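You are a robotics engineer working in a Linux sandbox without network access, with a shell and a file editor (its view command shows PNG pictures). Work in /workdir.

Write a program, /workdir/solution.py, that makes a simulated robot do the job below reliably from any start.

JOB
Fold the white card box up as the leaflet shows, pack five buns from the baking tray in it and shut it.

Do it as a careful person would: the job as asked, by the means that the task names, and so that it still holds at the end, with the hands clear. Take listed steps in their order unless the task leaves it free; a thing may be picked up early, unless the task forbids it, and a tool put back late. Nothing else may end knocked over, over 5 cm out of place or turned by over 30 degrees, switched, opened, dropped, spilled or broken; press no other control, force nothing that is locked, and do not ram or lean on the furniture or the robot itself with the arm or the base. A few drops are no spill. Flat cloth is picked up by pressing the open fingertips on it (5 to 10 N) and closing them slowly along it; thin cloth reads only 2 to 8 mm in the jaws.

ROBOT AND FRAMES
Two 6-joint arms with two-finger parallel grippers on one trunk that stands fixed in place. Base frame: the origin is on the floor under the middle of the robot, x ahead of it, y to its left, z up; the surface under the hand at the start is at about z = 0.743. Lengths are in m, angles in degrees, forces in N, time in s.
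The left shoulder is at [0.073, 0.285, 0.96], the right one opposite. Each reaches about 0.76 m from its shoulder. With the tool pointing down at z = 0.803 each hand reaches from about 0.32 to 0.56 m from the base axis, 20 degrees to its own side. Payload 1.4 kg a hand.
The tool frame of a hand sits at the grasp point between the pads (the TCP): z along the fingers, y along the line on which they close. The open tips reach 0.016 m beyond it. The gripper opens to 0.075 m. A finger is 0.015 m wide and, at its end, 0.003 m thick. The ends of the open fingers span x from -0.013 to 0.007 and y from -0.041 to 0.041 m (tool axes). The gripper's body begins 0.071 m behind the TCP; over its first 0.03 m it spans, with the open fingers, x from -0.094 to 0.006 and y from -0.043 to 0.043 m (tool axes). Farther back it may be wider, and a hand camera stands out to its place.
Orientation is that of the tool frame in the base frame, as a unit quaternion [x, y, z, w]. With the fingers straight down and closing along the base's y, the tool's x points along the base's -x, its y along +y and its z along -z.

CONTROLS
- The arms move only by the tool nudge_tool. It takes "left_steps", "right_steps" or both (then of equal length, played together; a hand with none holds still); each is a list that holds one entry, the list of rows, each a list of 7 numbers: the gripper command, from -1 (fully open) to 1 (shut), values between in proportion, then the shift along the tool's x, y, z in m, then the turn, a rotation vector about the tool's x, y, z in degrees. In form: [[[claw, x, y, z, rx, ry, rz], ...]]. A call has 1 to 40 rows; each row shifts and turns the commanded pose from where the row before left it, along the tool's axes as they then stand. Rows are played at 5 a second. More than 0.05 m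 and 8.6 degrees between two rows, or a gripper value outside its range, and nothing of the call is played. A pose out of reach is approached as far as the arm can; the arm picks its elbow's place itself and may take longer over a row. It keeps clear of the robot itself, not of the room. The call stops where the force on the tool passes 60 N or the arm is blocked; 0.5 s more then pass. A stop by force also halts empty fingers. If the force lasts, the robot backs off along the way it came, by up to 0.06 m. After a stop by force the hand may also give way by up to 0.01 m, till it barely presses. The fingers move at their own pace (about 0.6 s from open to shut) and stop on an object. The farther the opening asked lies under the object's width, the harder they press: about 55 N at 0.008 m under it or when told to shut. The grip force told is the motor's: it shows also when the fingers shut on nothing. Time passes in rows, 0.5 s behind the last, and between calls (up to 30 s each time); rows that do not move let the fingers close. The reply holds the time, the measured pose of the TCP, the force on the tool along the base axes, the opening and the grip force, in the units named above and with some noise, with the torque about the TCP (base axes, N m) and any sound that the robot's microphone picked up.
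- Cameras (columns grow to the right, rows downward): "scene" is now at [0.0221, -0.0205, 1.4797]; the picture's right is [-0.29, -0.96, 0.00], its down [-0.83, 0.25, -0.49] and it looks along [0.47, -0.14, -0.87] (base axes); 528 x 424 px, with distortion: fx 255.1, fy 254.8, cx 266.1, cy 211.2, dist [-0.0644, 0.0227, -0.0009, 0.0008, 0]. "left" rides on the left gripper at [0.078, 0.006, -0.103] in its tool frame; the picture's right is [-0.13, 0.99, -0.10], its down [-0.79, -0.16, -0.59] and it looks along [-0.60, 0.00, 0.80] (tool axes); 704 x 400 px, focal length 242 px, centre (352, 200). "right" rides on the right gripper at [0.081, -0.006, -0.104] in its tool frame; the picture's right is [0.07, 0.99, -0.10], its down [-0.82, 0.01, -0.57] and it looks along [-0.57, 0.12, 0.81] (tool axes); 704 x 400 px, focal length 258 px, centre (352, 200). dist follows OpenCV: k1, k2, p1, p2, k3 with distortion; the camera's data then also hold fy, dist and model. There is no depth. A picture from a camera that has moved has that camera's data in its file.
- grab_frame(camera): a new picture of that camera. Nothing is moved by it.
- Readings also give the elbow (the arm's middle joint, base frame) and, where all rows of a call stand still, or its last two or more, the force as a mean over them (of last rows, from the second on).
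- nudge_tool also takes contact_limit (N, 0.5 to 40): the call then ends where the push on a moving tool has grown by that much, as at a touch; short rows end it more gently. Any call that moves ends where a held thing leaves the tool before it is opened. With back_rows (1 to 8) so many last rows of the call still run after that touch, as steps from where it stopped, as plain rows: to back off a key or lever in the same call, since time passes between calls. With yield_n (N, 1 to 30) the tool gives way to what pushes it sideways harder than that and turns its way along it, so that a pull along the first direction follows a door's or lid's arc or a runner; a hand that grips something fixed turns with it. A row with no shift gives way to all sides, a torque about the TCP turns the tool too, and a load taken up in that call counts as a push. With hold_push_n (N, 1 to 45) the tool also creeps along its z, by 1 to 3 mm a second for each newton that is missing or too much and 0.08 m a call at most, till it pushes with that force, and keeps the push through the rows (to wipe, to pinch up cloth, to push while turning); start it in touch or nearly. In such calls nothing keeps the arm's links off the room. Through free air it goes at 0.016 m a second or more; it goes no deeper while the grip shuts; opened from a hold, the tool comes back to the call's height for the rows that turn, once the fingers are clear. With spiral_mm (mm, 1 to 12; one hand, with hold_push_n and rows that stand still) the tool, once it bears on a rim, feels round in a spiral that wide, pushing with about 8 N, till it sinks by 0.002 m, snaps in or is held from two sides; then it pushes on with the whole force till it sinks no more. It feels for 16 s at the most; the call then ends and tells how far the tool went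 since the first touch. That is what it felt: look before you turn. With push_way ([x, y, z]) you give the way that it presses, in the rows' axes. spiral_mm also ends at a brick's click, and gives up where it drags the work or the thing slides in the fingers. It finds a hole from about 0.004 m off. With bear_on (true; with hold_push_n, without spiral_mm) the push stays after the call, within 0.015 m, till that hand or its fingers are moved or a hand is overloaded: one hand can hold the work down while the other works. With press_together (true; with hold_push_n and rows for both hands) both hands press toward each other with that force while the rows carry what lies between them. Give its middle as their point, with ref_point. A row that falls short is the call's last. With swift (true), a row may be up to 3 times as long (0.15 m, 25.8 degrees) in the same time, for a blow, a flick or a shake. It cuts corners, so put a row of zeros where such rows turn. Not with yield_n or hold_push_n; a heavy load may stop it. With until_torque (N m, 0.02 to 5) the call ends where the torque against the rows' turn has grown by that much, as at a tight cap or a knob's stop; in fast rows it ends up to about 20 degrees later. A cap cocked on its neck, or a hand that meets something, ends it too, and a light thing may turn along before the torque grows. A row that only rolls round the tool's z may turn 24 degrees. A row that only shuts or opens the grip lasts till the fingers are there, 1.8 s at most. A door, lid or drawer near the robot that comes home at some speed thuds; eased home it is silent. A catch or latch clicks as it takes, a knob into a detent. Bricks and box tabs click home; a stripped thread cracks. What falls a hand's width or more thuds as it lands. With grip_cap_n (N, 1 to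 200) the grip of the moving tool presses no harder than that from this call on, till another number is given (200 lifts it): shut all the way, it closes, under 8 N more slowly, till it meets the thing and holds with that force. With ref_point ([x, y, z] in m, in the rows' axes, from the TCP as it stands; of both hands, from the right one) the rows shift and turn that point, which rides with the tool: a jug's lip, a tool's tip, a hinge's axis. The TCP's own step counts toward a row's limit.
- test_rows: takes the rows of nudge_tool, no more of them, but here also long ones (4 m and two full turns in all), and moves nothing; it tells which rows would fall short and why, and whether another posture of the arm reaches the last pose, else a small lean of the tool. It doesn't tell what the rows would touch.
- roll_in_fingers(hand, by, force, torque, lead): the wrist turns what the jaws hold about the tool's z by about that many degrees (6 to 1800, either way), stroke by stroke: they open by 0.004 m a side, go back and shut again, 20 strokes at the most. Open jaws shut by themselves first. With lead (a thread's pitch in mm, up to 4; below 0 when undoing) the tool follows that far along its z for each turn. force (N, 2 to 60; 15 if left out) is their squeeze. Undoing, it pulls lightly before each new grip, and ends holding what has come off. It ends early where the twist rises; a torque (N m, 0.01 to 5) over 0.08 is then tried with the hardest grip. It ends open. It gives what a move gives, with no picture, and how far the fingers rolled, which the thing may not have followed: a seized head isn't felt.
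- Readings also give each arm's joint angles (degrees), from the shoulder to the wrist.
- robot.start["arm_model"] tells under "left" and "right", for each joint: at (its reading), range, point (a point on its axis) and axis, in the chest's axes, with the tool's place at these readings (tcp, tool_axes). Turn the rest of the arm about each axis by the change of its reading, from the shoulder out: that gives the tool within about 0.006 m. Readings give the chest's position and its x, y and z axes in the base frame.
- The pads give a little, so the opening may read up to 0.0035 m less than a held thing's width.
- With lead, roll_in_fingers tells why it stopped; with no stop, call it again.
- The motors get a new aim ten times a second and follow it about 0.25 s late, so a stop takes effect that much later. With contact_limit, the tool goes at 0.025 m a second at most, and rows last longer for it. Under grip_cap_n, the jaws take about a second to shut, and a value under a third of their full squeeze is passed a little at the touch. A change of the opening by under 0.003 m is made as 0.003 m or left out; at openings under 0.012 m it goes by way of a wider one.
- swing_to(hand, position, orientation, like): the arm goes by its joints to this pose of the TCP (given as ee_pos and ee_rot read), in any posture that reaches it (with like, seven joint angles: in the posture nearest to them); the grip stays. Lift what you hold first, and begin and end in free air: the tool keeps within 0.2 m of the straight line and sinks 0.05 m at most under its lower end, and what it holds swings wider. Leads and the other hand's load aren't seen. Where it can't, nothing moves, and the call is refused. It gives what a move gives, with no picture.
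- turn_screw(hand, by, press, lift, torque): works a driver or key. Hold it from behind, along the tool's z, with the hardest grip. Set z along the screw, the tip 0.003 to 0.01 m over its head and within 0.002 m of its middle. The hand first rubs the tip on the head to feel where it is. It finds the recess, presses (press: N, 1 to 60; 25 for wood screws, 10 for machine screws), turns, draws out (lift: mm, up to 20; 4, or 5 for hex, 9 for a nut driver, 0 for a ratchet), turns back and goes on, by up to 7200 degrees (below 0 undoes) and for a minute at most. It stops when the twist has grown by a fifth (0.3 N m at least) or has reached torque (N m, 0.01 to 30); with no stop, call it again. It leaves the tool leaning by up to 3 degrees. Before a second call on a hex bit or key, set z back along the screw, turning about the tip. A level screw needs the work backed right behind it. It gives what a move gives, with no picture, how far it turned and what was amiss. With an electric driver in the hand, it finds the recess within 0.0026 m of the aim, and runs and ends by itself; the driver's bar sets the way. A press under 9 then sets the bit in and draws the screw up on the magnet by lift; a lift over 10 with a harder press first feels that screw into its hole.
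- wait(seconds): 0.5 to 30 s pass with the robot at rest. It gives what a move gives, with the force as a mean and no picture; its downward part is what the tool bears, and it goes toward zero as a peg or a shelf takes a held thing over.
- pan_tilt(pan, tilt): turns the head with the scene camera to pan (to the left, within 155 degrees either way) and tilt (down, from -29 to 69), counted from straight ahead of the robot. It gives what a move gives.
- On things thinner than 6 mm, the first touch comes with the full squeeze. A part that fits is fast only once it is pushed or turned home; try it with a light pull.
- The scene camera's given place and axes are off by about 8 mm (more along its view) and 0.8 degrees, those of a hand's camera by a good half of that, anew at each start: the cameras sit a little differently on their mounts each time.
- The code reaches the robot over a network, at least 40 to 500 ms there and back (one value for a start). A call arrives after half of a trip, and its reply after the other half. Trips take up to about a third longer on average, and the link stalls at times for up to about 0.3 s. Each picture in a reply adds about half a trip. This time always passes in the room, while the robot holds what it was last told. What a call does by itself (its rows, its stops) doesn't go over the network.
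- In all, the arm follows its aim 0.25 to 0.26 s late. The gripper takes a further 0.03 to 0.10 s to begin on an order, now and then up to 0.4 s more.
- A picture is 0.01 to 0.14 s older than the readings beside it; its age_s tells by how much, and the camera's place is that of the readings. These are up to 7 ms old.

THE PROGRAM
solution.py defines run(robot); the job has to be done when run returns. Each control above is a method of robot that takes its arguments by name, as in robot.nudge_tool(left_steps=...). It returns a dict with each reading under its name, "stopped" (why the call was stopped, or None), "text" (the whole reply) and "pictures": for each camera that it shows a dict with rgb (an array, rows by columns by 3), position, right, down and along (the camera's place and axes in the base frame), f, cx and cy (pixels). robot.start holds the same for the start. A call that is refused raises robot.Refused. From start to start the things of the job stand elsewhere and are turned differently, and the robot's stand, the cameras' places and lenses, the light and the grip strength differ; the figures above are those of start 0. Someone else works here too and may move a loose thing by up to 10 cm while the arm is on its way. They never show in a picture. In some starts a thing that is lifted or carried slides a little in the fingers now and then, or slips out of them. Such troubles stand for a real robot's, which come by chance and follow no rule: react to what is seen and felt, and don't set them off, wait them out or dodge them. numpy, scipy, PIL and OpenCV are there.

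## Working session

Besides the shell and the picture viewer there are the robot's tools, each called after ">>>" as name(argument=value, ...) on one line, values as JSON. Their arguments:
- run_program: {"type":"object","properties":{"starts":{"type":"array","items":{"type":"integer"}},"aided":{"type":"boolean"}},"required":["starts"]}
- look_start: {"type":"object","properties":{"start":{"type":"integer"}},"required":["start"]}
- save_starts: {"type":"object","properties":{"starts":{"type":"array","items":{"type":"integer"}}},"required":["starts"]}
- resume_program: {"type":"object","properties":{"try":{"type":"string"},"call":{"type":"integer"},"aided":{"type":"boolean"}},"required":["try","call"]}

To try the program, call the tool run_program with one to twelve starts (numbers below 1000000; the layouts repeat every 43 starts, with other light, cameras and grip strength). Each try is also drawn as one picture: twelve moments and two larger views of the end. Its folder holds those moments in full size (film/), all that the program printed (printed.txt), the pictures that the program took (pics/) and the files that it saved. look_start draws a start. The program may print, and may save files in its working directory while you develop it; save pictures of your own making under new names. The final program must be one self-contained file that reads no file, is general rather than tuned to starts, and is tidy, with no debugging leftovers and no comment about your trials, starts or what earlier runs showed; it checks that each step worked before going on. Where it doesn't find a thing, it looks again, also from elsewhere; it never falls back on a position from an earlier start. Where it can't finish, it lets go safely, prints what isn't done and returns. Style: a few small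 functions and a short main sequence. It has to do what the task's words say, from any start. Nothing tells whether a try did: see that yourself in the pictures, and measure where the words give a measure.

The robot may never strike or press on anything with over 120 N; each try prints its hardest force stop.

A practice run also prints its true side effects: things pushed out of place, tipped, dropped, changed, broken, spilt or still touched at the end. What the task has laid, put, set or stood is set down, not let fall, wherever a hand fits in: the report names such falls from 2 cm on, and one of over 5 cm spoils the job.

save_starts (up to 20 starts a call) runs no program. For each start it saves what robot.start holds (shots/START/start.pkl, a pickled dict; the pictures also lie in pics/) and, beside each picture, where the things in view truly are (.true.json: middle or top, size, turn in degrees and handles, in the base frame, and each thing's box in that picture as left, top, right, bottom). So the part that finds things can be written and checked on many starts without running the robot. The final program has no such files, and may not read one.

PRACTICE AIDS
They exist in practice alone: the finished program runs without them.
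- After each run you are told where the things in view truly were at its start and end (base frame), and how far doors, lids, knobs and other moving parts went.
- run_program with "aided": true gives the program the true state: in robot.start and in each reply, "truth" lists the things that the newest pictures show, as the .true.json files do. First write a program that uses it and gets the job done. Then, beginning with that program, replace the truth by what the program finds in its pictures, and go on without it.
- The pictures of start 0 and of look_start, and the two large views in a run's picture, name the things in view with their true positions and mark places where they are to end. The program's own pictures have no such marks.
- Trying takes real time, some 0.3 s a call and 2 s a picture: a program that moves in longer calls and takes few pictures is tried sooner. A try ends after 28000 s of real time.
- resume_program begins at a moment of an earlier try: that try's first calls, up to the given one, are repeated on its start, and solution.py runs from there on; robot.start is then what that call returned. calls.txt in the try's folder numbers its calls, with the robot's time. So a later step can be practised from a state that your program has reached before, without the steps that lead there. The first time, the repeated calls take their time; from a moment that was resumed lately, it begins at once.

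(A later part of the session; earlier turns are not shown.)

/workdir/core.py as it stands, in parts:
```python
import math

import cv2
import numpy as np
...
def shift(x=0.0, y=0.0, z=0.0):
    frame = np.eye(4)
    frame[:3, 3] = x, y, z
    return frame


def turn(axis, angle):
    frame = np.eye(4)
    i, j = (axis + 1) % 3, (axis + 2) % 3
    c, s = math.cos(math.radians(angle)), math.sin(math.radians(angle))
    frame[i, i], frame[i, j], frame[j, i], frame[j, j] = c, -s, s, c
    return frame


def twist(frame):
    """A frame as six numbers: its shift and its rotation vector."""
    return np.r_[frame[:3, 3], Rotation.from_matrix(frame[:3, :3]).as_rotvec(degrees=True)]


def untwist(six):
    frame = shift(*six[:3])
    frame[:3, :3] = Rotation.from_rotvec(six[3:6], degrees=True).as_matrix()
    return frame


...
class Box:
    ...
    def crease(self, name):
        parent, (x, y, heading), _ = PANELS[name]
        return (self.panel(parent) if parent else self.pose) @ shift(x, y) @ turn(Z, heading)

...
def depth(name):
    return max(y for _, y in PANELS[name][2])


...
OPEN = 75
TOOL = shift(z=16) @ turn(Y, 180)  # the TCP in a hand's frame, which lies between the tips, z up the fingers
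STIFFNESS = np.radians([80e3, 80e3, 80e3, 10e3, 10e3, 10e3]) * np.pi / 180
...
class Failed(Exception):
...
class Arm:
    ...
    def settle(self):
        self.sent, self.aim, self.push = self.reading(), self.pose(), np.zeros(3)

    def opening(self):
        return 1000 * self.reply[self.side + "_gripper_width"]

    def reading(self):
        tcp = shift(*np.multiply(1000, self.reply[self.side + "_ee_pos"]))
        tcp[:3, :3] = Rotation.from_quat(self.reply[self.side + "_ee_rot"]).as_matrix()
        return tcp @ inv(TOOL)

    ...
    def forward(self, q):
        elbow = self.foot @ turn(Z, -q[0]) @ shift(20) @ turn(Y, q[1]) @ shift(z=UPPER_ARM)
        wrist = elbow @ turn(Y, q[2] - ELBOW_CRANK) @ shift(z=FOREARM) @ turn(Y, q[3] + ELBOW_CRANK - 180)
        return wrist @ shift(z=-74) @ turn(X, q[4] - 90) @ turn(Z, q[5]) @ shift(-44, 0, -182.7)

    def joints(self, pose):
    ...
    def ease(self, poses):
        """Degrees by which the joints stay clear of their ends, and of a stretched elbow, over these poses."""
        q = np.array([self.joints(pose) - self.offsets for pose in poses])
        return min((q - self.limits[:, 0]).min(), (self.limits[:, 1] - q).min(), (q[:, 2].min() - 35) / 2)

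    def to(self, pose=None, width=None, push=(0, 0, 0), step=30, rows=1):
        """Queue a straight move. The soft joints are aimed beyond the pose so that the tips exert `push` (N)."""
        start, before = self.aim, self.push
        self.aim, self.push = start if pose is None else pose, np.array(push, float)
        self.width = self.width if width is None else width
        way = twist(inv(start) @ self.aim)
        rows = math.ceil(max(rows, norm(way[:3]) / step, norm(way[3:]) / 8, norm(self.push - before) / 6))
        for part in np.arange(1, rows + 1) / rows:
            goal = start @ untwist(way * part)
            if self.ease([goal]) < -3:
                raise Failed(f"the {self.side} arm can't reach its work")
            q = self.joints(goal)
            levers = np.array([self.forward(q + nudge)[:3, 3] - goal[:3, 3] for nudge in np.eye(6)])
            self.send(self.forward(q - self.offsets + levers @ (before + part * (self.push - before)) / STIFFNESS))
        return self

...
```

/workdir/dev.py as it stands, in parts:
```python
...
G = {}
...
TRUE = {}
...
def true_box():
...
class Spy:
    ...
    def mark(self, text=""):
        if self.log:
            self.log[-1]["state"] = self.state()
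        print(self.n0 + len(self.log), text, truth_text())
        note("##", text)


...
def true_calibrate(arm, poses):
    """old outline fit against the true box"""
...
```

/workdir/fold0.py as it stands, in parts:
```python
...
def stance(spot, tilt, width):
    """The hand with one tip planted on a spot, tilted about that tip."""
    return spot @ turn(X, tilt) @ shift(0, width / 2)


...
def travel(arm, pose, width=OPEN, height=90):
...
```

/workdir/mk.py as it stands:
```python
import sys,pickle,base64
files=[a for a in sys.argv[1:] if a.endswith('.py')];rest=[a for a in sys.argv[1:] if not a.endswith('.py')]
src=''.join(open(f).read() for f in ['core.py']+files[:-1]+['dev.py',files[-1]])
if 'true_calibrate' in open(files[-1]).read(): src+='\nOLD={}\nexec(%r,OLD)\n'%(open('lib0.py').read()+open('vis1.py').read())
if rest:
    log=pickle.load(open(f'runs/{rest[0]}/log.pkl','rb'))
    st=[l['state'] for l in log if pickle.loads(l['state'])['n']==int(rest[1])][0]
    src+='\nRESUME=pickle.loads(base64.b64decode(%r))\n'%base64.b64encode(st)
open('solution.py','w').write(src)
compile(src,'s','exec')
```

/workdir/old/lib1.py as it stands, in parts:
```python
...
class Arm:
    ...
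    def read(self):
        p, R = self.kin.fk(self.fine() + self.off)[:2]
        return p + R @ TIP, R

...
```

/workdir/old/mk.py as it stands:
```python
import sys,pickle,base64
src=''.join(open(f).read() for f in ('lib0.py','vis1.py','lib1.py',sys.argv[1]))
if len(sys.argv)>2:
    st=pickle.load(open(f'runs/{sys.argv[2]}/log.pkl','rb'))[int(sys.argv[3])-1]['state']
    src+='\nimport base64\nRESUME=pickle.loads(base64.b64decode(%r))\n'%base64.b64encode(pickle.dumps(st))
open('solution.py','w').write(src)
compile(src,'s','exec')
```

>>> run_program(starts=[3,7], aided=true)

```text
start 3: the program ran to its end; ended at 86 s after 29 calls; force stops 0; side effects: bun box is still touched; bun box right side is still touched; picture: runs/014_start3/film.png
truly, at the start (base frame, m): white card box middle [0.416, 0.176, 0.737], turned -8.0 degrees; bun middle [0.55, -0.148, 0.752], turned -165.0 degrees; bun middle [0.525, -0.236, 0.752], turned -57.0 degrees; bun middle [0.385, -0.113, 0.752], turned 35.0 degrees; bun middle [0.375, -0.187, 0.752], turned -65.0 degrees; bun middle [0.455, -0.175, 0.752], turned -95.0 degrees; white card box left front ear middle [0.284, 0.071, 0.737], turned to -0.0 degrees (shut 90.0, open 0.0); white card box left side middle [0.301, 0.192, 0.737], turned to 0.0 degrees (shut 90.0, open 0.0); white card box front wall middle [0.399, 0.056, 0.737], turned to -0.0 degrees (shut 90.0, open 0.0); white card box wall top middle [0.395, 0.028, 0.737], turned to -0.0 degrees (shut 90.0, open 0.0); white card box inner wall middle [0.391, 0.001, 0.737], turned to 0.0 degrees (shut 90.0, open 0.0); white card box left back ear middle [0.318, 0.311, 0.737], turned to 0.0 degrees (shut 90.0, open 0.0); white card box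 right front ear middle [0.514, 0.038, 0.737], turned to -0.0 degrees (shut 90.0, open 0.0); white card box back wall middle [0.433, 0.296, 0.737], turned to -0.0 degrees (shut 90.0, open 0.0); white card box right side middle [0.531, 0.159, 0.737], turned to 0.0 degrees (shut 90.0, open 0.0); baking tray middle [0.468, -0.168, 0.741], turned 68.0 degrees
truly, at the end (base frame, m): white card box middle [0.37, 0.175, 0.738], turned -9.0 degrees; bun middle [0.55, -0.148, 0.752], turned -165.0 degrees; white card box inside top [0.37, 0.177, 0.739], turned -9.0 degrees; bun middle [0.525, -0.236, 0.752], turned -57.0 degrees; bun middle [0.385, -0.113, 0.752], turned 35.0 degrees; bun middle [0.375, -0.187, 0.752], turned -65.0 degrees; bun middle [0.455, -0.175, 0.752], turned -95.0 degrees; white card box right side middle [0.458, 0.161, 0.763], turned to 93.8 degrees (shut 90.0, open 0.0); white card box right front ear middle [0.439, 0.04, 0.762], turned to 0.0 degrees (shut 90.0, open 0.0); white card box front wall middle [0.351, 0.056, 0.738], turned to 0.2 degrees (shut 90.0, open 0.0); white card box wall top middle [0.347, 0.028, 0.738], turned to -0.0 degrees (shut 90.0, open 0.0); white card box right back ear middle [0.477, 0.281, 0.763], turned to 0.0 degrees (shut 90.0, open 0.0); white card box inner wall middle [0.342, 0.001, 0.738], turned to -0.0 degrees (shut 90.0, open 0.0); white card box back wall middle [0.389, 0.295, 0.738], turned to -0.1 degrees (shut 90.0, open 0.0); white card box left side middle [0.255, 0.194, 0.737], turned to 0.8 degrees (shut 90.0, open 0.0); white card box left front ear middle [0.236, 0.073, 0.737], turned to 0.2 degrees (shut 90.0, open 0.0)
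truly, parts that move: white card box left front ear turns from 90 (shut) to 0 (open) degrees: -0 at the start, -0 to 0.2 on the way, 0.2 at the end; white card box left side turns from 90 (shut) to 0 (open) degrees: 0 at the start, 0 to 0.8 on the way, 0.8 at the end; white card box front wall turns from 90 (shut) to 0 (open) degrees: -0 at the start, -0 to 0.2 on the way, 0.2 at the end; white card box wall top turns from 90 (shut) to 0 (open) degrees: -0 at the start, -0 to -0 on the way, -0 at the end; white card box inner wall turns from 90 (shut) to 0 (open) degrees: 0 at the start, 0 to 0 on the way, -0 at the end; white card box left back ear turns from 90 (shut) to 0 (open) degrees: 0 at the start, 0 to 0.1 on the way, 0.1 at the end; white card box right front ear turns from 90 (shut) to 0 (open) degrees: -0 at the start, -0 to -0 on the way, 0 at the end; white card box back wall turns from 90 (shut) to 0 (open) degrees: -0 at the start, -0.2 to -0 on the way, -0.1 at the end
8 right side from 0 a 20 w 59/66 peak 0 box 410 173 737 -8
11 right side from 0 a 21 w 58/66 peak 0 box 405 171 737 -7
14 right side from 0 a 21 w 58/66 peak 0 box 401 167 737 -6
17 right side from 0 a 21 w 59/66 peak 0 box 396 166 737 -6
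21 right side from 0 a 20 w 60/66 peak 10 box 390 168 737 -6 Rs10
24 right side from 10 a 21 w 61/64 peak 53 box 385 170 737 -7 Rs22
27 right side from 22 a 24 w 53/60 peak 70 box 384 171 737 -8 Rs33
Traceback (most recent call last):
  File "solution.py", line 341, in run
    main(spy, G["left"], G["right"])
    ~~~~^^^^^^^^^^^^^^^^^^^^^^^^^^^^
  File "solution.py", line 381, in main
    lever(L, true_box(), "right side", 30, 130, hold=20, cont=1)
    ~~~~~^^^^^^^^^^^^^^^^^^^^^^^^^^^^^^^^^^^^^^^^^^^^^^^^^^^^^^^
  File "solution.py", line 233, in lever
    arm.go(grip)
    ~~~~~~^^^^^^
  File "solution.py", line 189, in go
    raise Failed(f"the {self.side} arm was stopped on its way")
<run_path>.Failed: the left arm was stopped on its way

start 7: the program ran to its end; ended at 143 s after 45 calls; force stops 0; side effects: bun box lid is still touched; bun box right dust is still touched; picture: runs/014_start7/film.png
truly, at the start (base frame, m): white card box middle [0.414, 0.245, 0.733], turned -1.0 degrees; bun middle [0.472, -0.262, 0.748], turned 77.0 degrees; white card box inside top [0.414, 0.246, 0.734], turned -1.0 degrees; bun middle [0.467, -0.172, 0.748], turned -101.0 degrees; bun middle [0.406, -0.224, 0.748], turned 42.0 degrees; bun middle [0.528, -0.089, 0.748], turned -33.0 degrees; bun middle [0.431, -0.041, 0.748], turned 81.0 degrees; white card box front wall middle [0.412, 0.123, 0.733], turned to -0.0 degrees (shut 90.0, open 0.0); white card box left front ear middle [0.296, 0.124, 0.733], turned to -0.0 degrees (shut 90.0, open 0.0); white card box wall top middle [0.412, 0.096, 0.733], turned to -0.0 degrees (shut 90.0, open 0.0); baking tray middle [0.461, -0.153, 0.736], turned -12.0 degrees; white card box inner wall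 middle [0.412, 0.068, 0.733], turned to 0.0 degrees (shut 90.0, open 0.0); white card box left side middle [0.297, 0.246, 0.733], turned to 0.0 degrees (shut 90.0, open 0.0); white card box right front ear middle [0.528, 0.121, 0.733], turned to -0.0 degrees (shut 90.0, open 0.0); white card box right side middle [0.53, 0.243, 0.733], turned to 0.0 degrees (shut 90.0, open 0.0); white card box back wall middle [0.415, 0.366, 0.733], turned to -0.0 degrees (shut 90.0, open 0.0)
truly, at the end (base frame, m): white card box middle [0.761, 0.497, 0.733], turned 113.0 degrees; bun middle [0.472, -0.262, 0.748], turned 77.0 degrees; white card box inside top [0.759, 0.496, 0.734], turned 113.0 degrees; bun middle [0.467, -0.172, 0.748], turned -101.0 degrees; bun middle [0.406, -0.224, 0.748], turned 42.0 degrees; bun middle [0.528, -0.089, 0.748], turned -33.0 degrees; bun middle [0.431, -0.041, 0.748], turned 81.0 degrees; white card box lid flap middle [0.44, 0.359, 0.733], turned to 0.1 degrees (shut 90.0, open 0.0); white card box lid middle [0.543, 0.403, 0.733], turned to 0.0 degrees (shut 90.0, open 0.0); white card box right lid wing middle [0.499, 0.497, 0.742], turned to 30.7 degrees (shut 90.0, open 0.0); white card box left lid wing middle [0.573, 0.323, 0.752], turned to 94.8 degrees (shut 90.0, open 0.0); white card box back wall middle [0.649, 0.449, 0.733], turned to -0.0 degrees (shut 90.0, open 0.0); white card box right back ear middle [0.604, 0.556, 0.733], turned to 0.0 degrees (shut 90.0, open 0.0); white card box left back ear middle [0.696, 0.342, 0.733], turned to 0.0 degrees (shut 90.0, open 0.0); white card box right side middle [0.715, 0.603, 0.733], turned to 0.6 degrees (shut 90.0, open 0.0); white card box left side middle [0.807, 0.39, 0.733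], turned to 0.0 degrees (shut 90.0, open 0.0)
truly, parts that move: white card box front wall turns from 90 (shut) to 0 (open) degrees: -0 at the start, -0 to -0 on the way, -0 at the end; white card box left front ear turns from 90 (shut) to 0 (open) degrees: -0 at the start, -0 to -0 on the way, 0 at the end; white card box wall top turns from 90 (shut) to 0 (open) degrees: -0 at the start, -0 to -0 on the way, -0 at the end; white card box inner wall turns from 90 (shut) to 0 (open) degrees: 0 at the start, 0 to 0 on the way, 0 at the end; white card box left side turns from 90 (shut) to 0 (open) degrees: 0 at the start, 0 to 0 on the way, 0 at the end; white card box right front ear turns from 90 (shut) to 0 (open) degrees: -0 at the start, -0 to 0.1 on the way, 0 at the end; white card box right side turns from 90 (shut) to 0 (open) degrees: 0 at the start, 0 to 0.6 on the way, 0.6 at the end; white card box back wall turns from 90 (shut) to 0 (open) degrees: -0 at the start, -0.1 to -0 on the way, -0 at the end
8 right lid wing from 0 a 30 w 55/63 peak 2 box 416 246 733 -1 Rw2
11 right lid wing from 2 a 30 w 61/63 peak 55 box 417 246 733 -1 Rw23
14 right lid wing from 23 a 33 w 37/27 peak 58 box 409 240 733 1 Rw34
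18 right lid wing from 34 a 36 w 26/30 peak -0 box 760 491 733 116 Rw10
21 right lid wing from 10 a 30 w 54/60 peak 63 box 758 492 733 115 Rw23
24 right lid wing from 23 a 33 w 44/27 peak 68 box 761 491 733 116 Rw36
27 right lid wing from 36 a 37 w 28/30 peak 120 box 759 492 733 115 Rw60
30 left lid wing from 0 a 30 w 55/63 peak 10 box 760 492 733 116 Lw10 Rw60
33 left lid wing from 10 a 30 w 58/60 peak 67 box 760 491 733 116 Lw30 Rw60
36 left lid wing from 30 a 35 w 35/29 peak 58 box 760 499 733 113 Lw38 Rw60
39 left lid wing from 38 a 38 w 31/31 peak 121 box 760 498 733 113 Lw61 Rw60
43 left lid wing from 61 a 46 w 14/14 peak 168 flat 172 box 761 497 733 113 Lw95 Rw60
Traceback (most recent call last):
  File "solution.py", line 341, in run
    main(spy, G["left"], G["right"])
    ~~~~^^^^^^^^^^^^^^^^^^^^^^^^^^^^
  File "solution.py", line 387, in main
    again("lid flap", 0, 170)
    ~~~~~^^^^^^^^^^^^^^^^^^^^
  File "solution.py", line 378, in again
    lever(L, box, name, along, goal if box.angles[name] > 45 else min(goal, 130), cont=k, **kw)
    ~~~~~^^^^^^^^^^^^^^^^^^^^^^^^^^^^^^^^^^^^^^^^^^^^^^^^^^^^^^^^^^^^^^^^^^^^^^^^^^^^^^^^^^^^^^
  File "solution.py", line 234, in lever
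    text = f"{name} from {start:.0f} a {inside:.0f} w {arm.opening():.0f}/{width:.0f} peak {TRUE[name]['now']:.0f}"
                                                                                            ~~~~^^^^^^
KeyError: 'lid flap'
```

```bash
cd /workdir; sed -n '5,45p' runs/014_start3/notes.txt | grep -v '##' | cut -c1-260; sed -n '6,60p' runs/014_start7/notes.txt | grep -v '##'| cut -c1-130
```

```text
5 grab | box 416 176 737 -8
offsets [ 0.3 -2.1  2.9 -3.  -0.2 -0.5] 5.903265387962507
6 15s l [108 -29   3] err [0 1 3 1 0 0] w 74.7/75 | box 416 176 737 -8
7 18s l [ 92 -26  13] err [-16   4  -5   0   4   0] w 59.4/59 | box 408 177 737 -8
8 20s l [111 -27  15] err [-3  0 -1  0  0  0] w 75.0/75 | box 410 173 737 -8
9 23s l [109 -28   2] err [1 2 3 1 0 0] w 74.7/75 | box 410 173 737 -8
10 26s l [ 92 -28  12] err [-16   4  -6   0   5   0] w 58.5/59 | box 402 175 737 -7
11 28s l [107 -29  11] err [-6 -1 -6  0  1  0] w 75.0/75 | box 405 171 737 -7
12 31s l [109 -28   2] err [0 2 3 1 0 0] w 74.7/75 | box 405 171 737 -7
13 34s l [ 91 -27  12] err [-19   4  -6   0   5  -1] w 58.2/59 | box 395 173 737 -7
14 37s l [110 -27  13] err [-2  0 -4  0  1  0] w 75.0/75 | box 401 167 737 -6
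15 39s l [110 -28   2] err [2 2 2 0 0 0] w 74.7/75 | box 401 167 737 -6
16 42s l [ 93 -28  13] err [-15   4  -5   0   4  -1] w 59.4/59 | box 393 169 737 -6
17 45s l [112 -28  13] err [-1  1 -3  0  1  0] w 74.7/75 | box 396 166 737 -6
18 54s l [ 99 -21  16] err [-10   9  17   1  -1  21] w 74.7/75 | box 396 166 737 -6
19 57s l [109 -30   3] err [1 0 3 0 0 1] w 74.1/75 | box 396 166 737 -6
20 59s l [ 94 -26  14] err [-13   4  -4   1   4   0] w 60.3/59 | box 390 168 737 -6 Rs10
21 62s l [112 -28  13] err [-3  2 -3  1  0  0] w 75.0/75 | box 390 168 737 -6 Rs10
22 65s l [109 -32   2] err [ 1 -2  3  0  0  0] w 74.4/75 | box 390 168 737 -6 Rs10
23 67s l [ 92 -28  14] err [-9  1 -3  0  3  0] w 60.6/57 | box 388 169 737 -7 Rs53
24 70s l [110 -29  12] err [-3  0 -5  0  1  0] w 74.7/75 | box 385 170 737 -7 Rs22
25 73s l [106 -32   3] err [ 1 -2  3  0  0  0] w 74.1/75 | box 385 170 737 -7 Rs22
26 75s l [ 88 -30  13] err [-4  0 -3  0  2  0] w 53.4/53 | box 386 170 737 -7 Rs70
27 78s l [104 -30  14] err [-2  0 -3  0  0  0] w 75.0/75 | box 384 171 737 -8 Rs33
28 81s l [103 -31   3] err [ 2 -1  3  0  0  0] w 74.7/75 | box 384 171 737 -8 Rs33
29 86s l [ 99 -31  13] err [14  0  7  0 -2  0] w 21.9/22 | box 374 175 739 -9 tilt 1 Rs94 stopped in row 17 (left hand): the held thing left the tool; the commanded pose is now the measured one
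offsets [-0.5 -1.2  1.3 -1.3 -1.7  0. ] 2.9081345299950936
6 10s l [ 96 243   1] err [ 1 -3  2 -1 -1  1] w 74.5/75 | box 414 245 733 -1
7 13s l [ 76 241  13] err [-6 -6 -4 -1  2  0] w 55.0/56 | box 416 245 733 -1 Rw2
8 15s l [ 90 243  14] err [-2 -2 -3  0  0  0] w 75.0/75 | box 416 246 733 -1 Rw2
9 18s l [ 95 245   1] err [ 0 -2  2 -1 -1  1] w 74.5/75 | box 416 246 733 -1 Rw2
10 20s l [ 77 245  15] err [-5 -2 -2 -1  2  0] w 61.2/56 | box 417 246 733 -1 Rw55
11 22s l [ 90 246  12] err [-3 -1 -5  0  0 -1] w 74.5/75 | box 417 246 733 -1 Rw23
12 25s l [ 92 245   1] err [ 1 -1  2 -1 -1  1] w 74.1/75 | box 417 246 733 -1 Rw23
13 29s l [ 93 244  11] err [11 -6  2 -2 -2 -1] w 36.8/25 | box 410 240 733 1 Rw58
14 32s l [108 247  12] err [-2 -2 -4  0  0  0] w 75.0/75 | box 409 240 733 1 Rw34
15 40s l [110 244  17] err [ -9  12  17   0   0 -22] w 75.0/75 | box 733 389 733 95 Rw35
16 43s l [116 244   3] err [ 1  0  4  0  0 -2] w 74.5/75 | box 762 491 733 116
17 48s l [120 263   7] err [-5 -3 -2  0  0  0] w 26.2/28 | box 762 491 733 116
18 50s l [111 240  16] err [-4 -3  0 -1  1  0] w 75.0/75 | box 760 491 733 116 Rw10
19 56s l [ 98 245   1] err [ 4 -1  2  0 -1  0] w 74.7/75 | box 760 491 733 116 Rw12
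20 58s l [ 81 244  16] err [ 3 -2  0  0  2  1] w 54.3/53 | box 758 492 733 115 Rw63
21 61s l [ 93 248  13] err [ 4  2 -4  1  0  0] w 75.0/75 | box 758 492 733 115 Rw23
22 63s l [ 93 246   1] err [ 1  0  2  0 -1  0] w 74.7/75 | box 758 492 733 115 Rw23
23 67s l [ 85 246  15] err [16 -1  7  0 -2  1] w 43.7/25 | box 760 492 733 116 Rw68
24 70s l [102 249  11] err [ 3  2 -5  1  0  0] w 75.0/75 | box 761 491 733 116 Rw36
25 72s l [ 87 246   2] err [ 0  0  3  0 -1  0] w 74.7/75 | box 761 491 733 116 Rw36
26 77s l [ 60 244  11] err [ 2 -2  2  0  1  0] w 28.1/28 | box 759 493 733 115 Rw120
27 79s l [ 87 247  12] err [ 5  1 -5  1 -1  0] w 75.0/75 | box 759 492 733 115 Rw60
28 83s l [-97 246   3] err [-2  0  3  0  1  0] w 74.7/75 | box 759 492 733 115 Rw60
29 86s l [-79 251  14] err [ 5  3 -3  1 -3  0] w 54.7/56 | box 760 492 733 116 Lw10 Rw60
30 88s l [-93 250  14] err [ 0  2 -2  0  0  0] w 75.0/75 | box 760 492 733 116 Lw10 Rw60
31 91s l [-96 246   3] err [-1  0  3  1  1  0] w 74.7/75 | box 760 492 733 116 Lw10 Rw60
32 93s l [-79 248  17] err [ 2  2  0  0 -2  0] w 57.7/53 | box 760 491 733 116 Lw67 Rw60
33 96s l [-95 245  18] err [-2 -1  1  0  1  0] w 74.5/75 | box 760 491 733 116 Lw30 Rw60
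34 98s l [-91 247   3] err [-1  1  3  1  1  0] w 74.3/75 | box 760 491 733 116 Lw30 Rw60
35 108s l [-99 251  12] err [-18   4   3   0   2  -2] w 35.0/27 | box 761 498 733 113 Lw58 Rw60
36 111s l [-114  244   20] err [-5  0  3  0  1  0] w 75.0/75 | box 760 499 733 113 Lw38 Rw60
37 113s l [-88 247   2] err [-2  1  3  1  1  0] w 75.0/75 | box 760 499 733 113 Lw38 Rw60
38 118s l [-63 248  10] err [-3  2  1  0 -1 -1] w 30.8/29 | box 760 498 733 113 Lw121 Rw60
39 120s l [-85 248  13] err [-1  2 -4  0  0  0] w 75.0/75 | box 760 498 733 113 Lw61 Rw60
40 123s l [-77 249   2] err [0 3 3 1 1 0] w 74.7/75 | box 760 498 733 113 Lw61 Rw60
41 128s l [-44 251   6] err [1 4 1 1 0 0] w 13.8/12 | box 761 497 733 113 Lw168 Rw60
42 130s l [-52 249   7] err [-1  2  6  1  2  0] w 23.7/24 | box 761 497 733 113 Lw172 Rw60
43 133s l [-77 246  21] err [-1 -1  4 -1  1  0] w 75.0/75 | box 761 497 733 113 Lw95 Rw60
44 140s l [  2 337   2] err [ 3  1  3  1 -1  1] w 74.7/75 | box 761 497 733 113 Lw95 Rw60
45 142s l [  5 328  18] err [ 5  2  0  0 -1  0] w 57.5/56 | box 761 497 733 113 Lw95 Rw31
```

```bash
cd /workdir && python3 - <<'E'
s=open('core.py').read()
i=s.index('    def to(self')
s=s[:i]+'''    def to(self, pose=None, width=None, press=0, at=0, step=30, rows=1):
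        """Queue a straight move. The soft joints are aimed beyond the pose, so that the hand
        presses down with `press` N at the point `at` mm along its closing line."""
        start, before = self.aim, self.load
        self.aim, self.load = start if pose is None else pose, np.array([press, press * at], float)
        self.width = self.width if width is None else width
        way = twist(inv(start) @ self.aim)
        rows = math.ceil(max(rows, norm(way[:3]) / step, norm(way[3:]) / 8, abs(press - before[0]) / 7))
        for part in np.arange(1, rows + 1) / rows:
            goal = start @ untwist(way * part)
            if self.ease([goal]) < -3:
                raise Failed(f"the {self.side} arm can't reach its work")
            q = self.joints(goal)
            levers = np.array([(goal - self.forward(q + nudge))[Z, [3, Y]] for nudge in np.eye(6)])
            self.queue.append((self.forward(q - self.offsets + levers @ (before + part * (self.load - before)) / STIFFNESS), self.width))
        return self

    def go(self, grip=200):
        """Play what is queued, squeezing with at most `grip` N."""
        queue, self.queue = self.queue, []
        while queue:
            rows = []
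            while len(rows) < min(40, len(queue)):
                pose, width = queue[len(rows)]
                way = twist(inv(self.sent @ TOOL) @ pose @ TOOL)
                parts = math.ceil(max(1, norm(way[:3]) / 49, norm(way[3:]) / 8.5))
                self.sent = self.sent @ TOOL @ untwist(way / parts) @ inv(TOOL)
                if parts > 1:
                    queue.insert(len(rows), (self.sent, width))
                rows.append(np.r_[np.clip(1 - 2 * width / OPEN, -1, 1), way[:3] / parts / 1000, way[3:] / parts].tolist())
            self.reply = self.robot.nudge_tool(**{self.side + "_steps": [rows]}, grip_cap_n=grip)
            stopped = self.reply["stopped"] or ""
            if "left the tool" in stopped:
                self.sent, rows = self.reading(), rows[:int(re.search(r"row (\\d+)", stopped)[1])]
            elif stopped or "out of reach" in self.reply["text"]:
                self.settle()
                raise Failed(f"the {self.side} arm was stopped on its way")
            queue = queue[len(rows):]
'''
s=s.replace('self.sent, self.aim, self.push = self.reading(), self.pose(), np.zeros(3)','self.sent, self.aim, self.load = self.reading(), self.pose(), np.zeros(2)').replace('import math\n','import math\nimport re\n')
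open('core.py','w').write(s)
E
cat > e9.py <<'E'


def main(robot, L, R):
    G["box"] = box = true_box()
    R.to(shift(300, -450, 950)).go()
    true_calibrate(L, [box.pose @ shift(-30, 30, 90) @ turn(Z, -20), box.pose @ shift(70, 150, 110) @ turn(Z, -90)])
    sin, cos = lambda a: math.sin(math.radians(a)), lambda a: math.cos(math.radians(a))
    def bite(name="right side", t0=-3, grip=18, F=20, share=0.5, lean=0, roll=0, inside=20, under=7, most=9):
        G["box"] = box = true_box()
        spot = box.crease(name) @ shift(-30, -inside, 1.5)
        way = turn(Y, lean) @ turn(Z, roll)
        A = -way[1, 1] / 2
        travel(L, stance(spot, t0, OPEN) @ shift(z=8) @ way, height=8)
        L.to(stance(spot, t0, OPEN) @ way, step=6).to(press=F, at=A * OPEN * share)
        w = inside + 49.5
        L.to(stance(spot, t0, w) @ way, w - under, F, A * w * share, rows=5)
        for tilt in (0, most / 2, most):
            L.to(stance(spot, tilt, w) @ way, w - under, F, A * w)
        L.go(grip)
        a1, w1 = TRUE[name]["now"], L.opening()
        L.to(press=F, at=A * w, rows=5).go(grip)
        a2 = TRUE[name]["now"]
        L.to(stance(spot, 0, w) @ way, w, F, A * w).to(width=OPEN, rows=2).to(shift(z=8) @ L.aim).go()
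        return f"{a1:.1f} {a2:.1f} w {w1:.1f} rest {TRUE[name]['now']:.1f} moved {twist(inv(box.pose) @ true_box().pose)[[0, 1, 5]]}"
    for kw in ({}, dict(lean=15), dict(lean=-15), dict(t0=-6), dict(t0=0), dict(share=0), dict(share=1), dict(grip=10), dict(grip=30), dict(F=10), dict(F=30), dict(F=30, grip=30), dict(inside=10), {}):
        try:
            print(kw, bite(**kw))
        except Failed as e:
            print(kw, e)
            L.queue = []
            L.aim = L.pose()
E
python3 mk.py fold0.py e9.py; python3 - <<'E'
from core import *
import pickle
np.set_printoptions(precision=2,suppress=True)
log=pickle.load(open('runs/014_start3/log.pkl','rb'))
for i in (5,18): print(log[i]['left_joint angles'],Rotation.from_quat(log[i]['left_ee_rot']).as_matrix()[:,2])
E
```

```text
[14.7, 65.9, 0.0, 55.8, 63.7, 90.4, 97.2] [-0.09  0.03 -1.  ]
[25.7, 67.7, 0.0, 52.4, 64.9, 89.0, -68.5] [-0.09  0.02 -1.  ]
```

>>> run_program(starts=[39,15], aided=true)

```text
start 39: the program ran to its end; ended at 147 s after 47 calls; force stops 0; side effects: bun box right side is still touched; picture: runs/015_start39/film.png
truly, at the start (base frame, m): white card box middle [0.382, 0.194, 0.735], turned 2.0 degrees; bun middle [0.378, -0.14, 0.751], turned -46.0 degrees; white card box inside top [0.382, 0.196, 0.736], turned 2.0 degrees; bun middle [0.468, -0.082, 0.751], turned 117.0 degrees; bun middle [0.307, -0.12, 0.751], turned 58.0 degrees; bun middle [0.325, -0.193, 0.751], turned 177.0 degrees; bun middle [0.489, -0.185, 0.751], turned 130.0 degrees; white card box left front ear middle [0.27, 0.068, 0.735], turned to -0.0 degrees (shut 90.0, open 0.0); white card box left side middle [0.266, 0.191, 0.735], turned to 0.0 degrees (shut 90.0, open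 0.0); white card box front wall middle [0.386, 0.073, 0.735], turned to -0.0 degrees (shut 90.0, open 0.0); white card box wall top middle [0.387, 0.045, 0.735], turned to -0.0 degrees (shut 90.0, open 0.0); white card box inner wall middle [0.387, 0.017, 0.735], turned to 0.0 degrees (shut 90.0, open 0.0); white card box left back ear middle [0.263, 0.311, 0.735], turned to 0.0 degrees (shut 90.0, open 0.0); white card box back wall middle [0.379, 0.315, 0.735], turned to -0.0 degrees (shut 90.0, open 0.0); white card box right front ear middle [0.502, 0.075, 0.735], turned to -0.0 degrees (shut 90.0, open 0.0); white card box right side middle [0.499, 0.197, 0.735], turned to 0.0 degrees (shut 90.0, open 0.0)
truly, at the end (base frame, m): white card box middle [0.398, 0.193, 0.735], turned 2.0 degrees; bun middle [0.378, -0.14, 0.751], turned -46.0 degrees; white card box inside top [0.398, 0.195, 0.736], turned 2.0 degrees; bun middle [0.468, -0.082, 0.751], turned 117.0 degrees; bun middle [0.307, -0.12, 0.751], turned 58.0 degrees; bun middle [0.325, -0.193, 0.751], turned 177.0 degrees; bun middle [0.489, -0.185, 0.751], turned 130.0 degrees; white card box right side middle [0.513, 0.197, 0.74], turned to 11.6 degrees (shut 90.0, open 0.0); white card box right back ear middle [0.51, 0.317, 0.74], turned to 0.0 degrees (shut 90.0, open 0.0); white card box back wall middle [0.394, 0.315, 0.735], turned to -0.0 degrees (shut 90.0, open 0.0); white card box right front ear middle [0.517, 0.074, 0.74], turned to 0.0 degrees (shut 90.0, open 0.0); white card box front wall middle [0.401, 0.072, 0.735], turned to 0.1 degrees (shut 90.0, open 0.0); white card box wall top middle [0.402, 0.044, 0.735], turned to -0.0 degrees (shut 90.0, open 0.0); white card box right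 lid wing middle [0.497, 0.437, 0.735], turned to 0.0 degrees (shut 90.0, open 0.0); white card box left side middle [0.282, 0.19, 0.735], turned to 0.0 degrees (shut 90.0, open 0.0); white card box inner wall middle [0.403, 0.017, 0.735], turned to -0.0 degrees (shut 90.0, open 0.0)
truly, parts that move: white card box left front ear turns from 90 (shut) to 0 (open) degrees: -0 at the start, -0 to -0 on the way, -0 at the end; white card box left side turns from 90 (shut) to 0 (open) degrees: 0 at the start, 0 to 0 on the way, 0 at the end; white card box front wall turns from 90 (shut) to 0 (open) degrees: -0 at the start, -0 to 0.1 on the way, 0.1 at the end; white card box wall top turns from 90 (shut) to 0 (open) degrees: -0 at the start, -0 to -0 on the way, -0 at the end; white card box inner wall turns from 90 (shut) to 0 (open) degrees: 0 at the start, 0 to 0 on the way, -0 at the end; white card box left back ear turns from 90 (shut) to 0 (open) degrees: 0 at the start, 0 to 0 on the way, 0 at the end; white card box back wall turns from 90 (shut) to 0 (open) degrees: -0 at the start, -0 to -0 on the way, -0 at the end; white card box right front ear turns from 90 (shut) to 0 (open) degrees: -0 at the start, -0 to -0 on the way, 0 at the end
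{} 16.6 16.6 w 66.4 rest 2.2 moved [ 2.  -0.1  0. ]
{'lean': 15} 16.1 16.0 w 67.5 rest 2.8 moved [ 1. -0.  0.]
{'lean': -15} 18.3 18.3 w 64.0 rest 4.1 moved [ 1.  -0.   0.1]
{'t0': -6} 4.1 4.1 w 62.1 rest 4.1 moved [ 0.  0. -0.]
{'t0': 0} 17.7 17.7 w 71.0 rest 6.3 moved [-1.   0.  -0.1]
{'share': 0} 22.8 22.8 w 65.6 rest 6.8 moved [ 2.  -0.1  0.1]
{'share': 1} 23.4 23.5 w 68.0 rest 9.2 moved [ 1.  -0.  -0.1]
{'grip': 10} 25.8 25.8 w 64.8 rest 9.3 moved [ 2.  -0.1  0. ]
{'grip': 30} 26.1 26.1 w 64.0 rest 9.9 moved [ 1.  -1.   0.1]
{'F': 10} 26.3 26.3 w 62.9 rest 10.2 moved [ 1.  -0.  -0.3]
{'F': 30} 27.2 27.1 w 66.7 rest 10.6 moved [ 2.  -0.   0.2]
{'F': 30, 'grip': 30} 27.4 27.4 w 66.2 rest 11.0 moved [ 2.  -0.1  0.1]
{'inside': 10} 24.9 25.1 w 57.8 rest 12.6 moved [ 1.  -0.  -0.1]
{} 28.7 28.7 w 64.5 rest 11.6 moved [ 1. -0.  0.]

start 15: the program ran to its end; ended at 120 s after 47 calls; force stops 0; side effects: the hand isn't clear of bun box; picture: runs/015_start15/film.png
truly, at the start (base frame, m): white card box middle [0.338, 0.195, 0.743], turned 2.0 degrees; bun middle [0.478, -0.184, 0.758], turned 86.0 degrees; white card box inside top [0.338, 0.197, 0.745], turned 2.0 degrees; bun middle [0.458, -0.096, 0.758], turned -69.0 degrees; bun middle [0.32, -0.247, 0.758], turned 6.0 degrees; bun middle [0.366, -0.184, 0.758], turned -72.0 degrees; bun middle [0.303, -0.16, 0.758], turned 94.0 degrees; white card box left front ear middle [0.228, 0.068, 0.743], turned to -0.0 degrees (shut 90.0, open 0.0); white card box front wall middle [0.343, 0.074, 0.743], turned to -0.0 degrees (shut 90.0, open 0.0); white card box wall top middle [0.345, 0.046, 0.743], turned to -0.0 degrees (shut 90.0, open 0.0); baking tray middle [0.383, -0.169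, 0.747], turned -68.0 degrees; white card box inner wall middle [0.346, 0.019, 0.743], turned to 0.0 degrees (shut 90.0, open 0.0); white card box left side middle [0.222, 0.19, 0.743], turned to 0.0 degrees (shut 90.0, open 0.0); white card box right front ear middle [0.459, 0.078, 0.743], turned to -0.0 degrees (shut 90.0, open 0.0); white card box right side middle [0.454, 0.2, 0.743], turned to 0.0 degrees (shut 90.0, open 0.0); white card box left back ear middle [0.217, 0.311, 0.743], turned to 0.0 degrees (shut 90.0, open 0.0)
truly, at the end (base frame, m): white card box middle [0.35, 0.198, 0.744], turned 1.0 degrees; bun middle [0.478, -0.184, 0.758], turned 86.0 degrees; white card box inside top [0.35, 0.2, 0.745], turned 1.0 degrees; bun middle [0.458, -0.096, 0.758], turned -69.0 degrees; bun middle [0.32, -0.247, 0.758], turned 6.0 degrees; bun middle [0.366, -0.184, 0.758], turned -72.0 degrees; bun middle [0.303, -0.16, 0.758], turned 94.0 degrees; white card box right side middle [0.466, 0.2, 0.745], turned to 2.9 degrees (shut 90.0, open 0.0); white card box right back ear middle [0.464, 0.321, 0.745], turned to 0.1 degrees (shut 90.0, open 0.0); white card box back wall middle [0.348, 0.319, 0.744], turned to 0.0 degrees (shut 90.0, open 0.0); white card box right front ear middle [0.468, 0.077, 0.745], turned to 0.0 degrees (shut 90.0, open 0.0); white card box front wall middle [0.352, 0.077, 0.744], turned to 0.1 degrees (shut 90.0, open 0.0); white card box right lid wing middle [0.452, 0.44, 0.744], turned to 0.0 degrees (shut 90.0, open 0.0); white card box wall top middle [0.352, 0.049, 0.744], turned to -0.0 degrees (shut 90.0, open 0.0); white card box left side middle [0.233, 0.196, 0.744], turned to 0.0 degrees (shut 90.0, open 0.0); white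 card box lid middle [0.346, 0.435, 0.743], turned to -0.0 degrees (shut 90.0, open 0.0)
truly, parts that move: white card box left front ear turns from 90 (shut) to 0 (open) degrees: -0 at the start, -0 to -0 on the way, -0 at the end; white card box front wall turns from 90 (shut) to 0 (open) degrees: -0 at the start, -0 to 0.1 on the way, 0.1 at the end; white card box wall top turns from 90 (shut) to 0 (open) degrees: -0 at the start, -0 to -0 on the way, -0 at the end; white card box inner wall turns from 90 (shut) to 0 (open) degrees: 0 at the start, 0 to 0 on the way, -0 at the end; white card box left side turns from 90 (shut) to 0 (open) degrees: 0 at the start, 0 to 0 on the way, 0 at the end; white card box right front ear turns from 90 (shut) to 0 (open) degrees: -0 at the start, -0 to -0 on the way, 0 at the end; white card box right side turns from 90 (shut) to 0 (open) degrees: 0 at the start, 0 to 16.5 on the way, 2.9 at the end; white card box left back ear turns from 90 (shut) to 0 (open) degrees: 0 at the start, 0 to 0 on the way, 0 at the end
{} 0.4 0.4 w 62.1 rest 0.4 moved [2.  0.9 0.2]
{'lean': 15} 0.0 0.0 w 62.9 rest 0.0 moved [ 3.  -0.1 -0.2]
{'lean': -15} 0.0 0.0 w 62.1 rest 0.0 moved [ 2.  -0.1  0.2]
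{'t0': -6} 0.0 0.0 w 64.0 rest 0.0 moved [-2.   0.1 -0.4]
{'t0': 0} 0.1 0.1 w 62.1 rest 0.1 moved [0.  0.  0.1]
{'share': 0} 0.3 0.3 w 62.6 rest 0.3 moved [ 1.  -0.  -0.2]
{'share': 1} 9.8 0.1 w 62.9 rest 0.1 moved [ 1. -0.  0.]
{'grip': 10} 0.1 0.1 w 61.6 rest 0.1 moved [ 0.   1.  -0.2]
{'grip': 30} 7.1 0.1 w 62.1 rest 0.1 moved [ 1.  -0.  -0.2]
{'F': 10} 0.1 0.1 w 62.6 rest 0.1 moved [ 0.  0. -0.]
{'F': 30} 15.8 15.8 w 65.1 rest 1.0 moved [ 2.  -0.  -0.2]
{'F': 30, 'grip': 30} 16.4 16.4 w 63.7 rest 2.3 moved [ 1. -0.  0.]
{'inside': 10} 13.5 13.5 w 54.0 rest 4.3 moved [-0.   0.  -0.1]
{} 16.5 16.5 w 63.2 rest 2.9 moved [ 1.   1.  -0.1]
```

```bash
cd /workdir && cat > fold0.py <<'E'


PRESS = 32


def sin(angle):
    return math.sin(math.radians(angle))


def cos(angle):
    return math.cos(math.radians(angle))


def stance(spot, tilt, width):
    """The hand with one tip planted on a spot, tilted about that tip."""
    return spot @ turn(X, tilt) @ shift(0, width / 2)


def best_way(arm, poses, leans=(0,), rolls=(0, 180)):
    ways = [turn(Y, lean) @ turn(Z, roll) for lean in leans for roll in rolls]
    return max(ways, key=lambda way: min(8, arm.ease([pose @ way for pose in poses])))


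def travel(arm, pose, width=OPEN, height=100):
    top = G["box"].pose[2, 3] + height
    arm.to(shift(z=max(0, top - arm.aim[2, 3])) @ arm.aim)
    over = shift(z=max(0, top - pose[2, 3])) @ pose
    a, b = arm.joints(arm.aim), arm.joints(over)
    for part in np.linspace(0, 1, 2 + int(abs(b - a).max() / 8))[1:]:
        arm.to(arm.forward(a + part * (b - a)), width, step=45)
    return arm.to(pose)


def lever(arm, box, name, along, way, goal, most=35, hold=0, reach=None, start=None, cont=False):
    reach = reach or depth(name)
    start = box.angles[name] if start is None else start
    inside = min(70 - reach * cos(start), reach + 6)
    spot = box.crease(name) @ shift(along, -inside, 1.5)
    def move(tilt, width, under=0, **kw):
        arm.to(stance(spot, tilt, width) @ way, width - under, PRESS, -way[Y, Y] * width / 2 * (0.5 if tilt < 0 else 1), **kw)
    low = -3 if start < 6 else 0
    travel(arm, stance(spot, low, OPEN) @ shift(z=10) @ way, height=10 if cont else 80)
    arm.to(stance(spot, low, OPEN) @ way, step=6)
    move(low, OPEN)
    for tilt in [low] * 4 + list(np.linspace(0, most, 2 + most // 6)):
        slant = math.degrees(math.asin(min(0.9, sin(start) + inside * sin(tilt) / reach)))
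        width = inside * cos(tilt) + reach * cos(slant)
        move(tilt, width, 7)
    if slant > 55:
        for angle in np.linspace(tilt + slant, min(goal, tilt + math.degrees(math.acos(max(-1, (3 - inside * cos(tilt)) / reach)))), 7):
            slant = angle - tilt
            width = 1.5 + (inside * cos(tilt) + reach * cos(slant) if slant < 90 else inside * sin(angle) / sin(slant))
            move(tilt, width, 2)
    arm.go(28 if start < 6 else 15)
    text = f"{name} from {start:.0f} a {inside:.0f} w {arm.opening():.0f}/{width:.0f} peak {TRUE[name]['now']:.0f}/{tilt + slant:.0f}"
    if hold:
        move(tilt, width, 2, rows=5 * hold)
        arm.go(30)
        text += f" held {TRUE[name]['now']:.0f}"
    for part in (0.25, 0.5, 0.75, 1):
        move(tilt * (1 - part * 0.8), width + (OPEN - width) * min(1, 1.5 * part))
    arm.to().to(shift(z=10) @ arm.aim).go()
    arm.robot.mark(text)
    return tilt + slant


def overfold(arm, name, along, goal, most=35):
    box = true_box()
    spot = box.crease(name) @ shift(along, -30, 1.5)
    way = best_way(arm, [stance(spot, -3, OPEN), stance(spot, 0, OPEN) @ shift(z=80), stance(spot, most, OPEN), stance(spot, most, 20)], (0, 10, -10, 20, -20))
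    for k in range(7):
        G["box"] = box = true_box()
        if lever(arm, box, name, along, way, goal, most if box.angles[name] < 50 else 22, cont=k) > goal - 3:
            return way
E
cat > e10.py <<'E'


def main(robot, L, R):
    G["box"] = box = true_box()
    R.to(shift(300, -450, 950)).go()
    true_calibrate(L, [box.pose @ shift(70, 150, 110) @ turn(Z, -90), box.pose @ shift(-30, 30, 110) @ turn(Z, -20)])
    way = overfold(L, "right side", -30, 125, 45)
    lever(L, true_box(), "right side", -30, way, 125, 22, cont=1, hold=15)
    lever(L, true_box(), "right side", -30, way, 165, 22, cont=1)
    lever(L, true_box(), "right side", -30, way, 165, 22, cont=1, hold=1)
    overfold(L, "left side", 30, 165, 32)
    travel(L, box.pose @ shift(0, 30, 130) @ turn(Z, -25)).go()
    robot.grab_frame(camera="left")
    robot.mark()
E
python3 mk.py fold0.py e10.py
```

```text
(no output)
```

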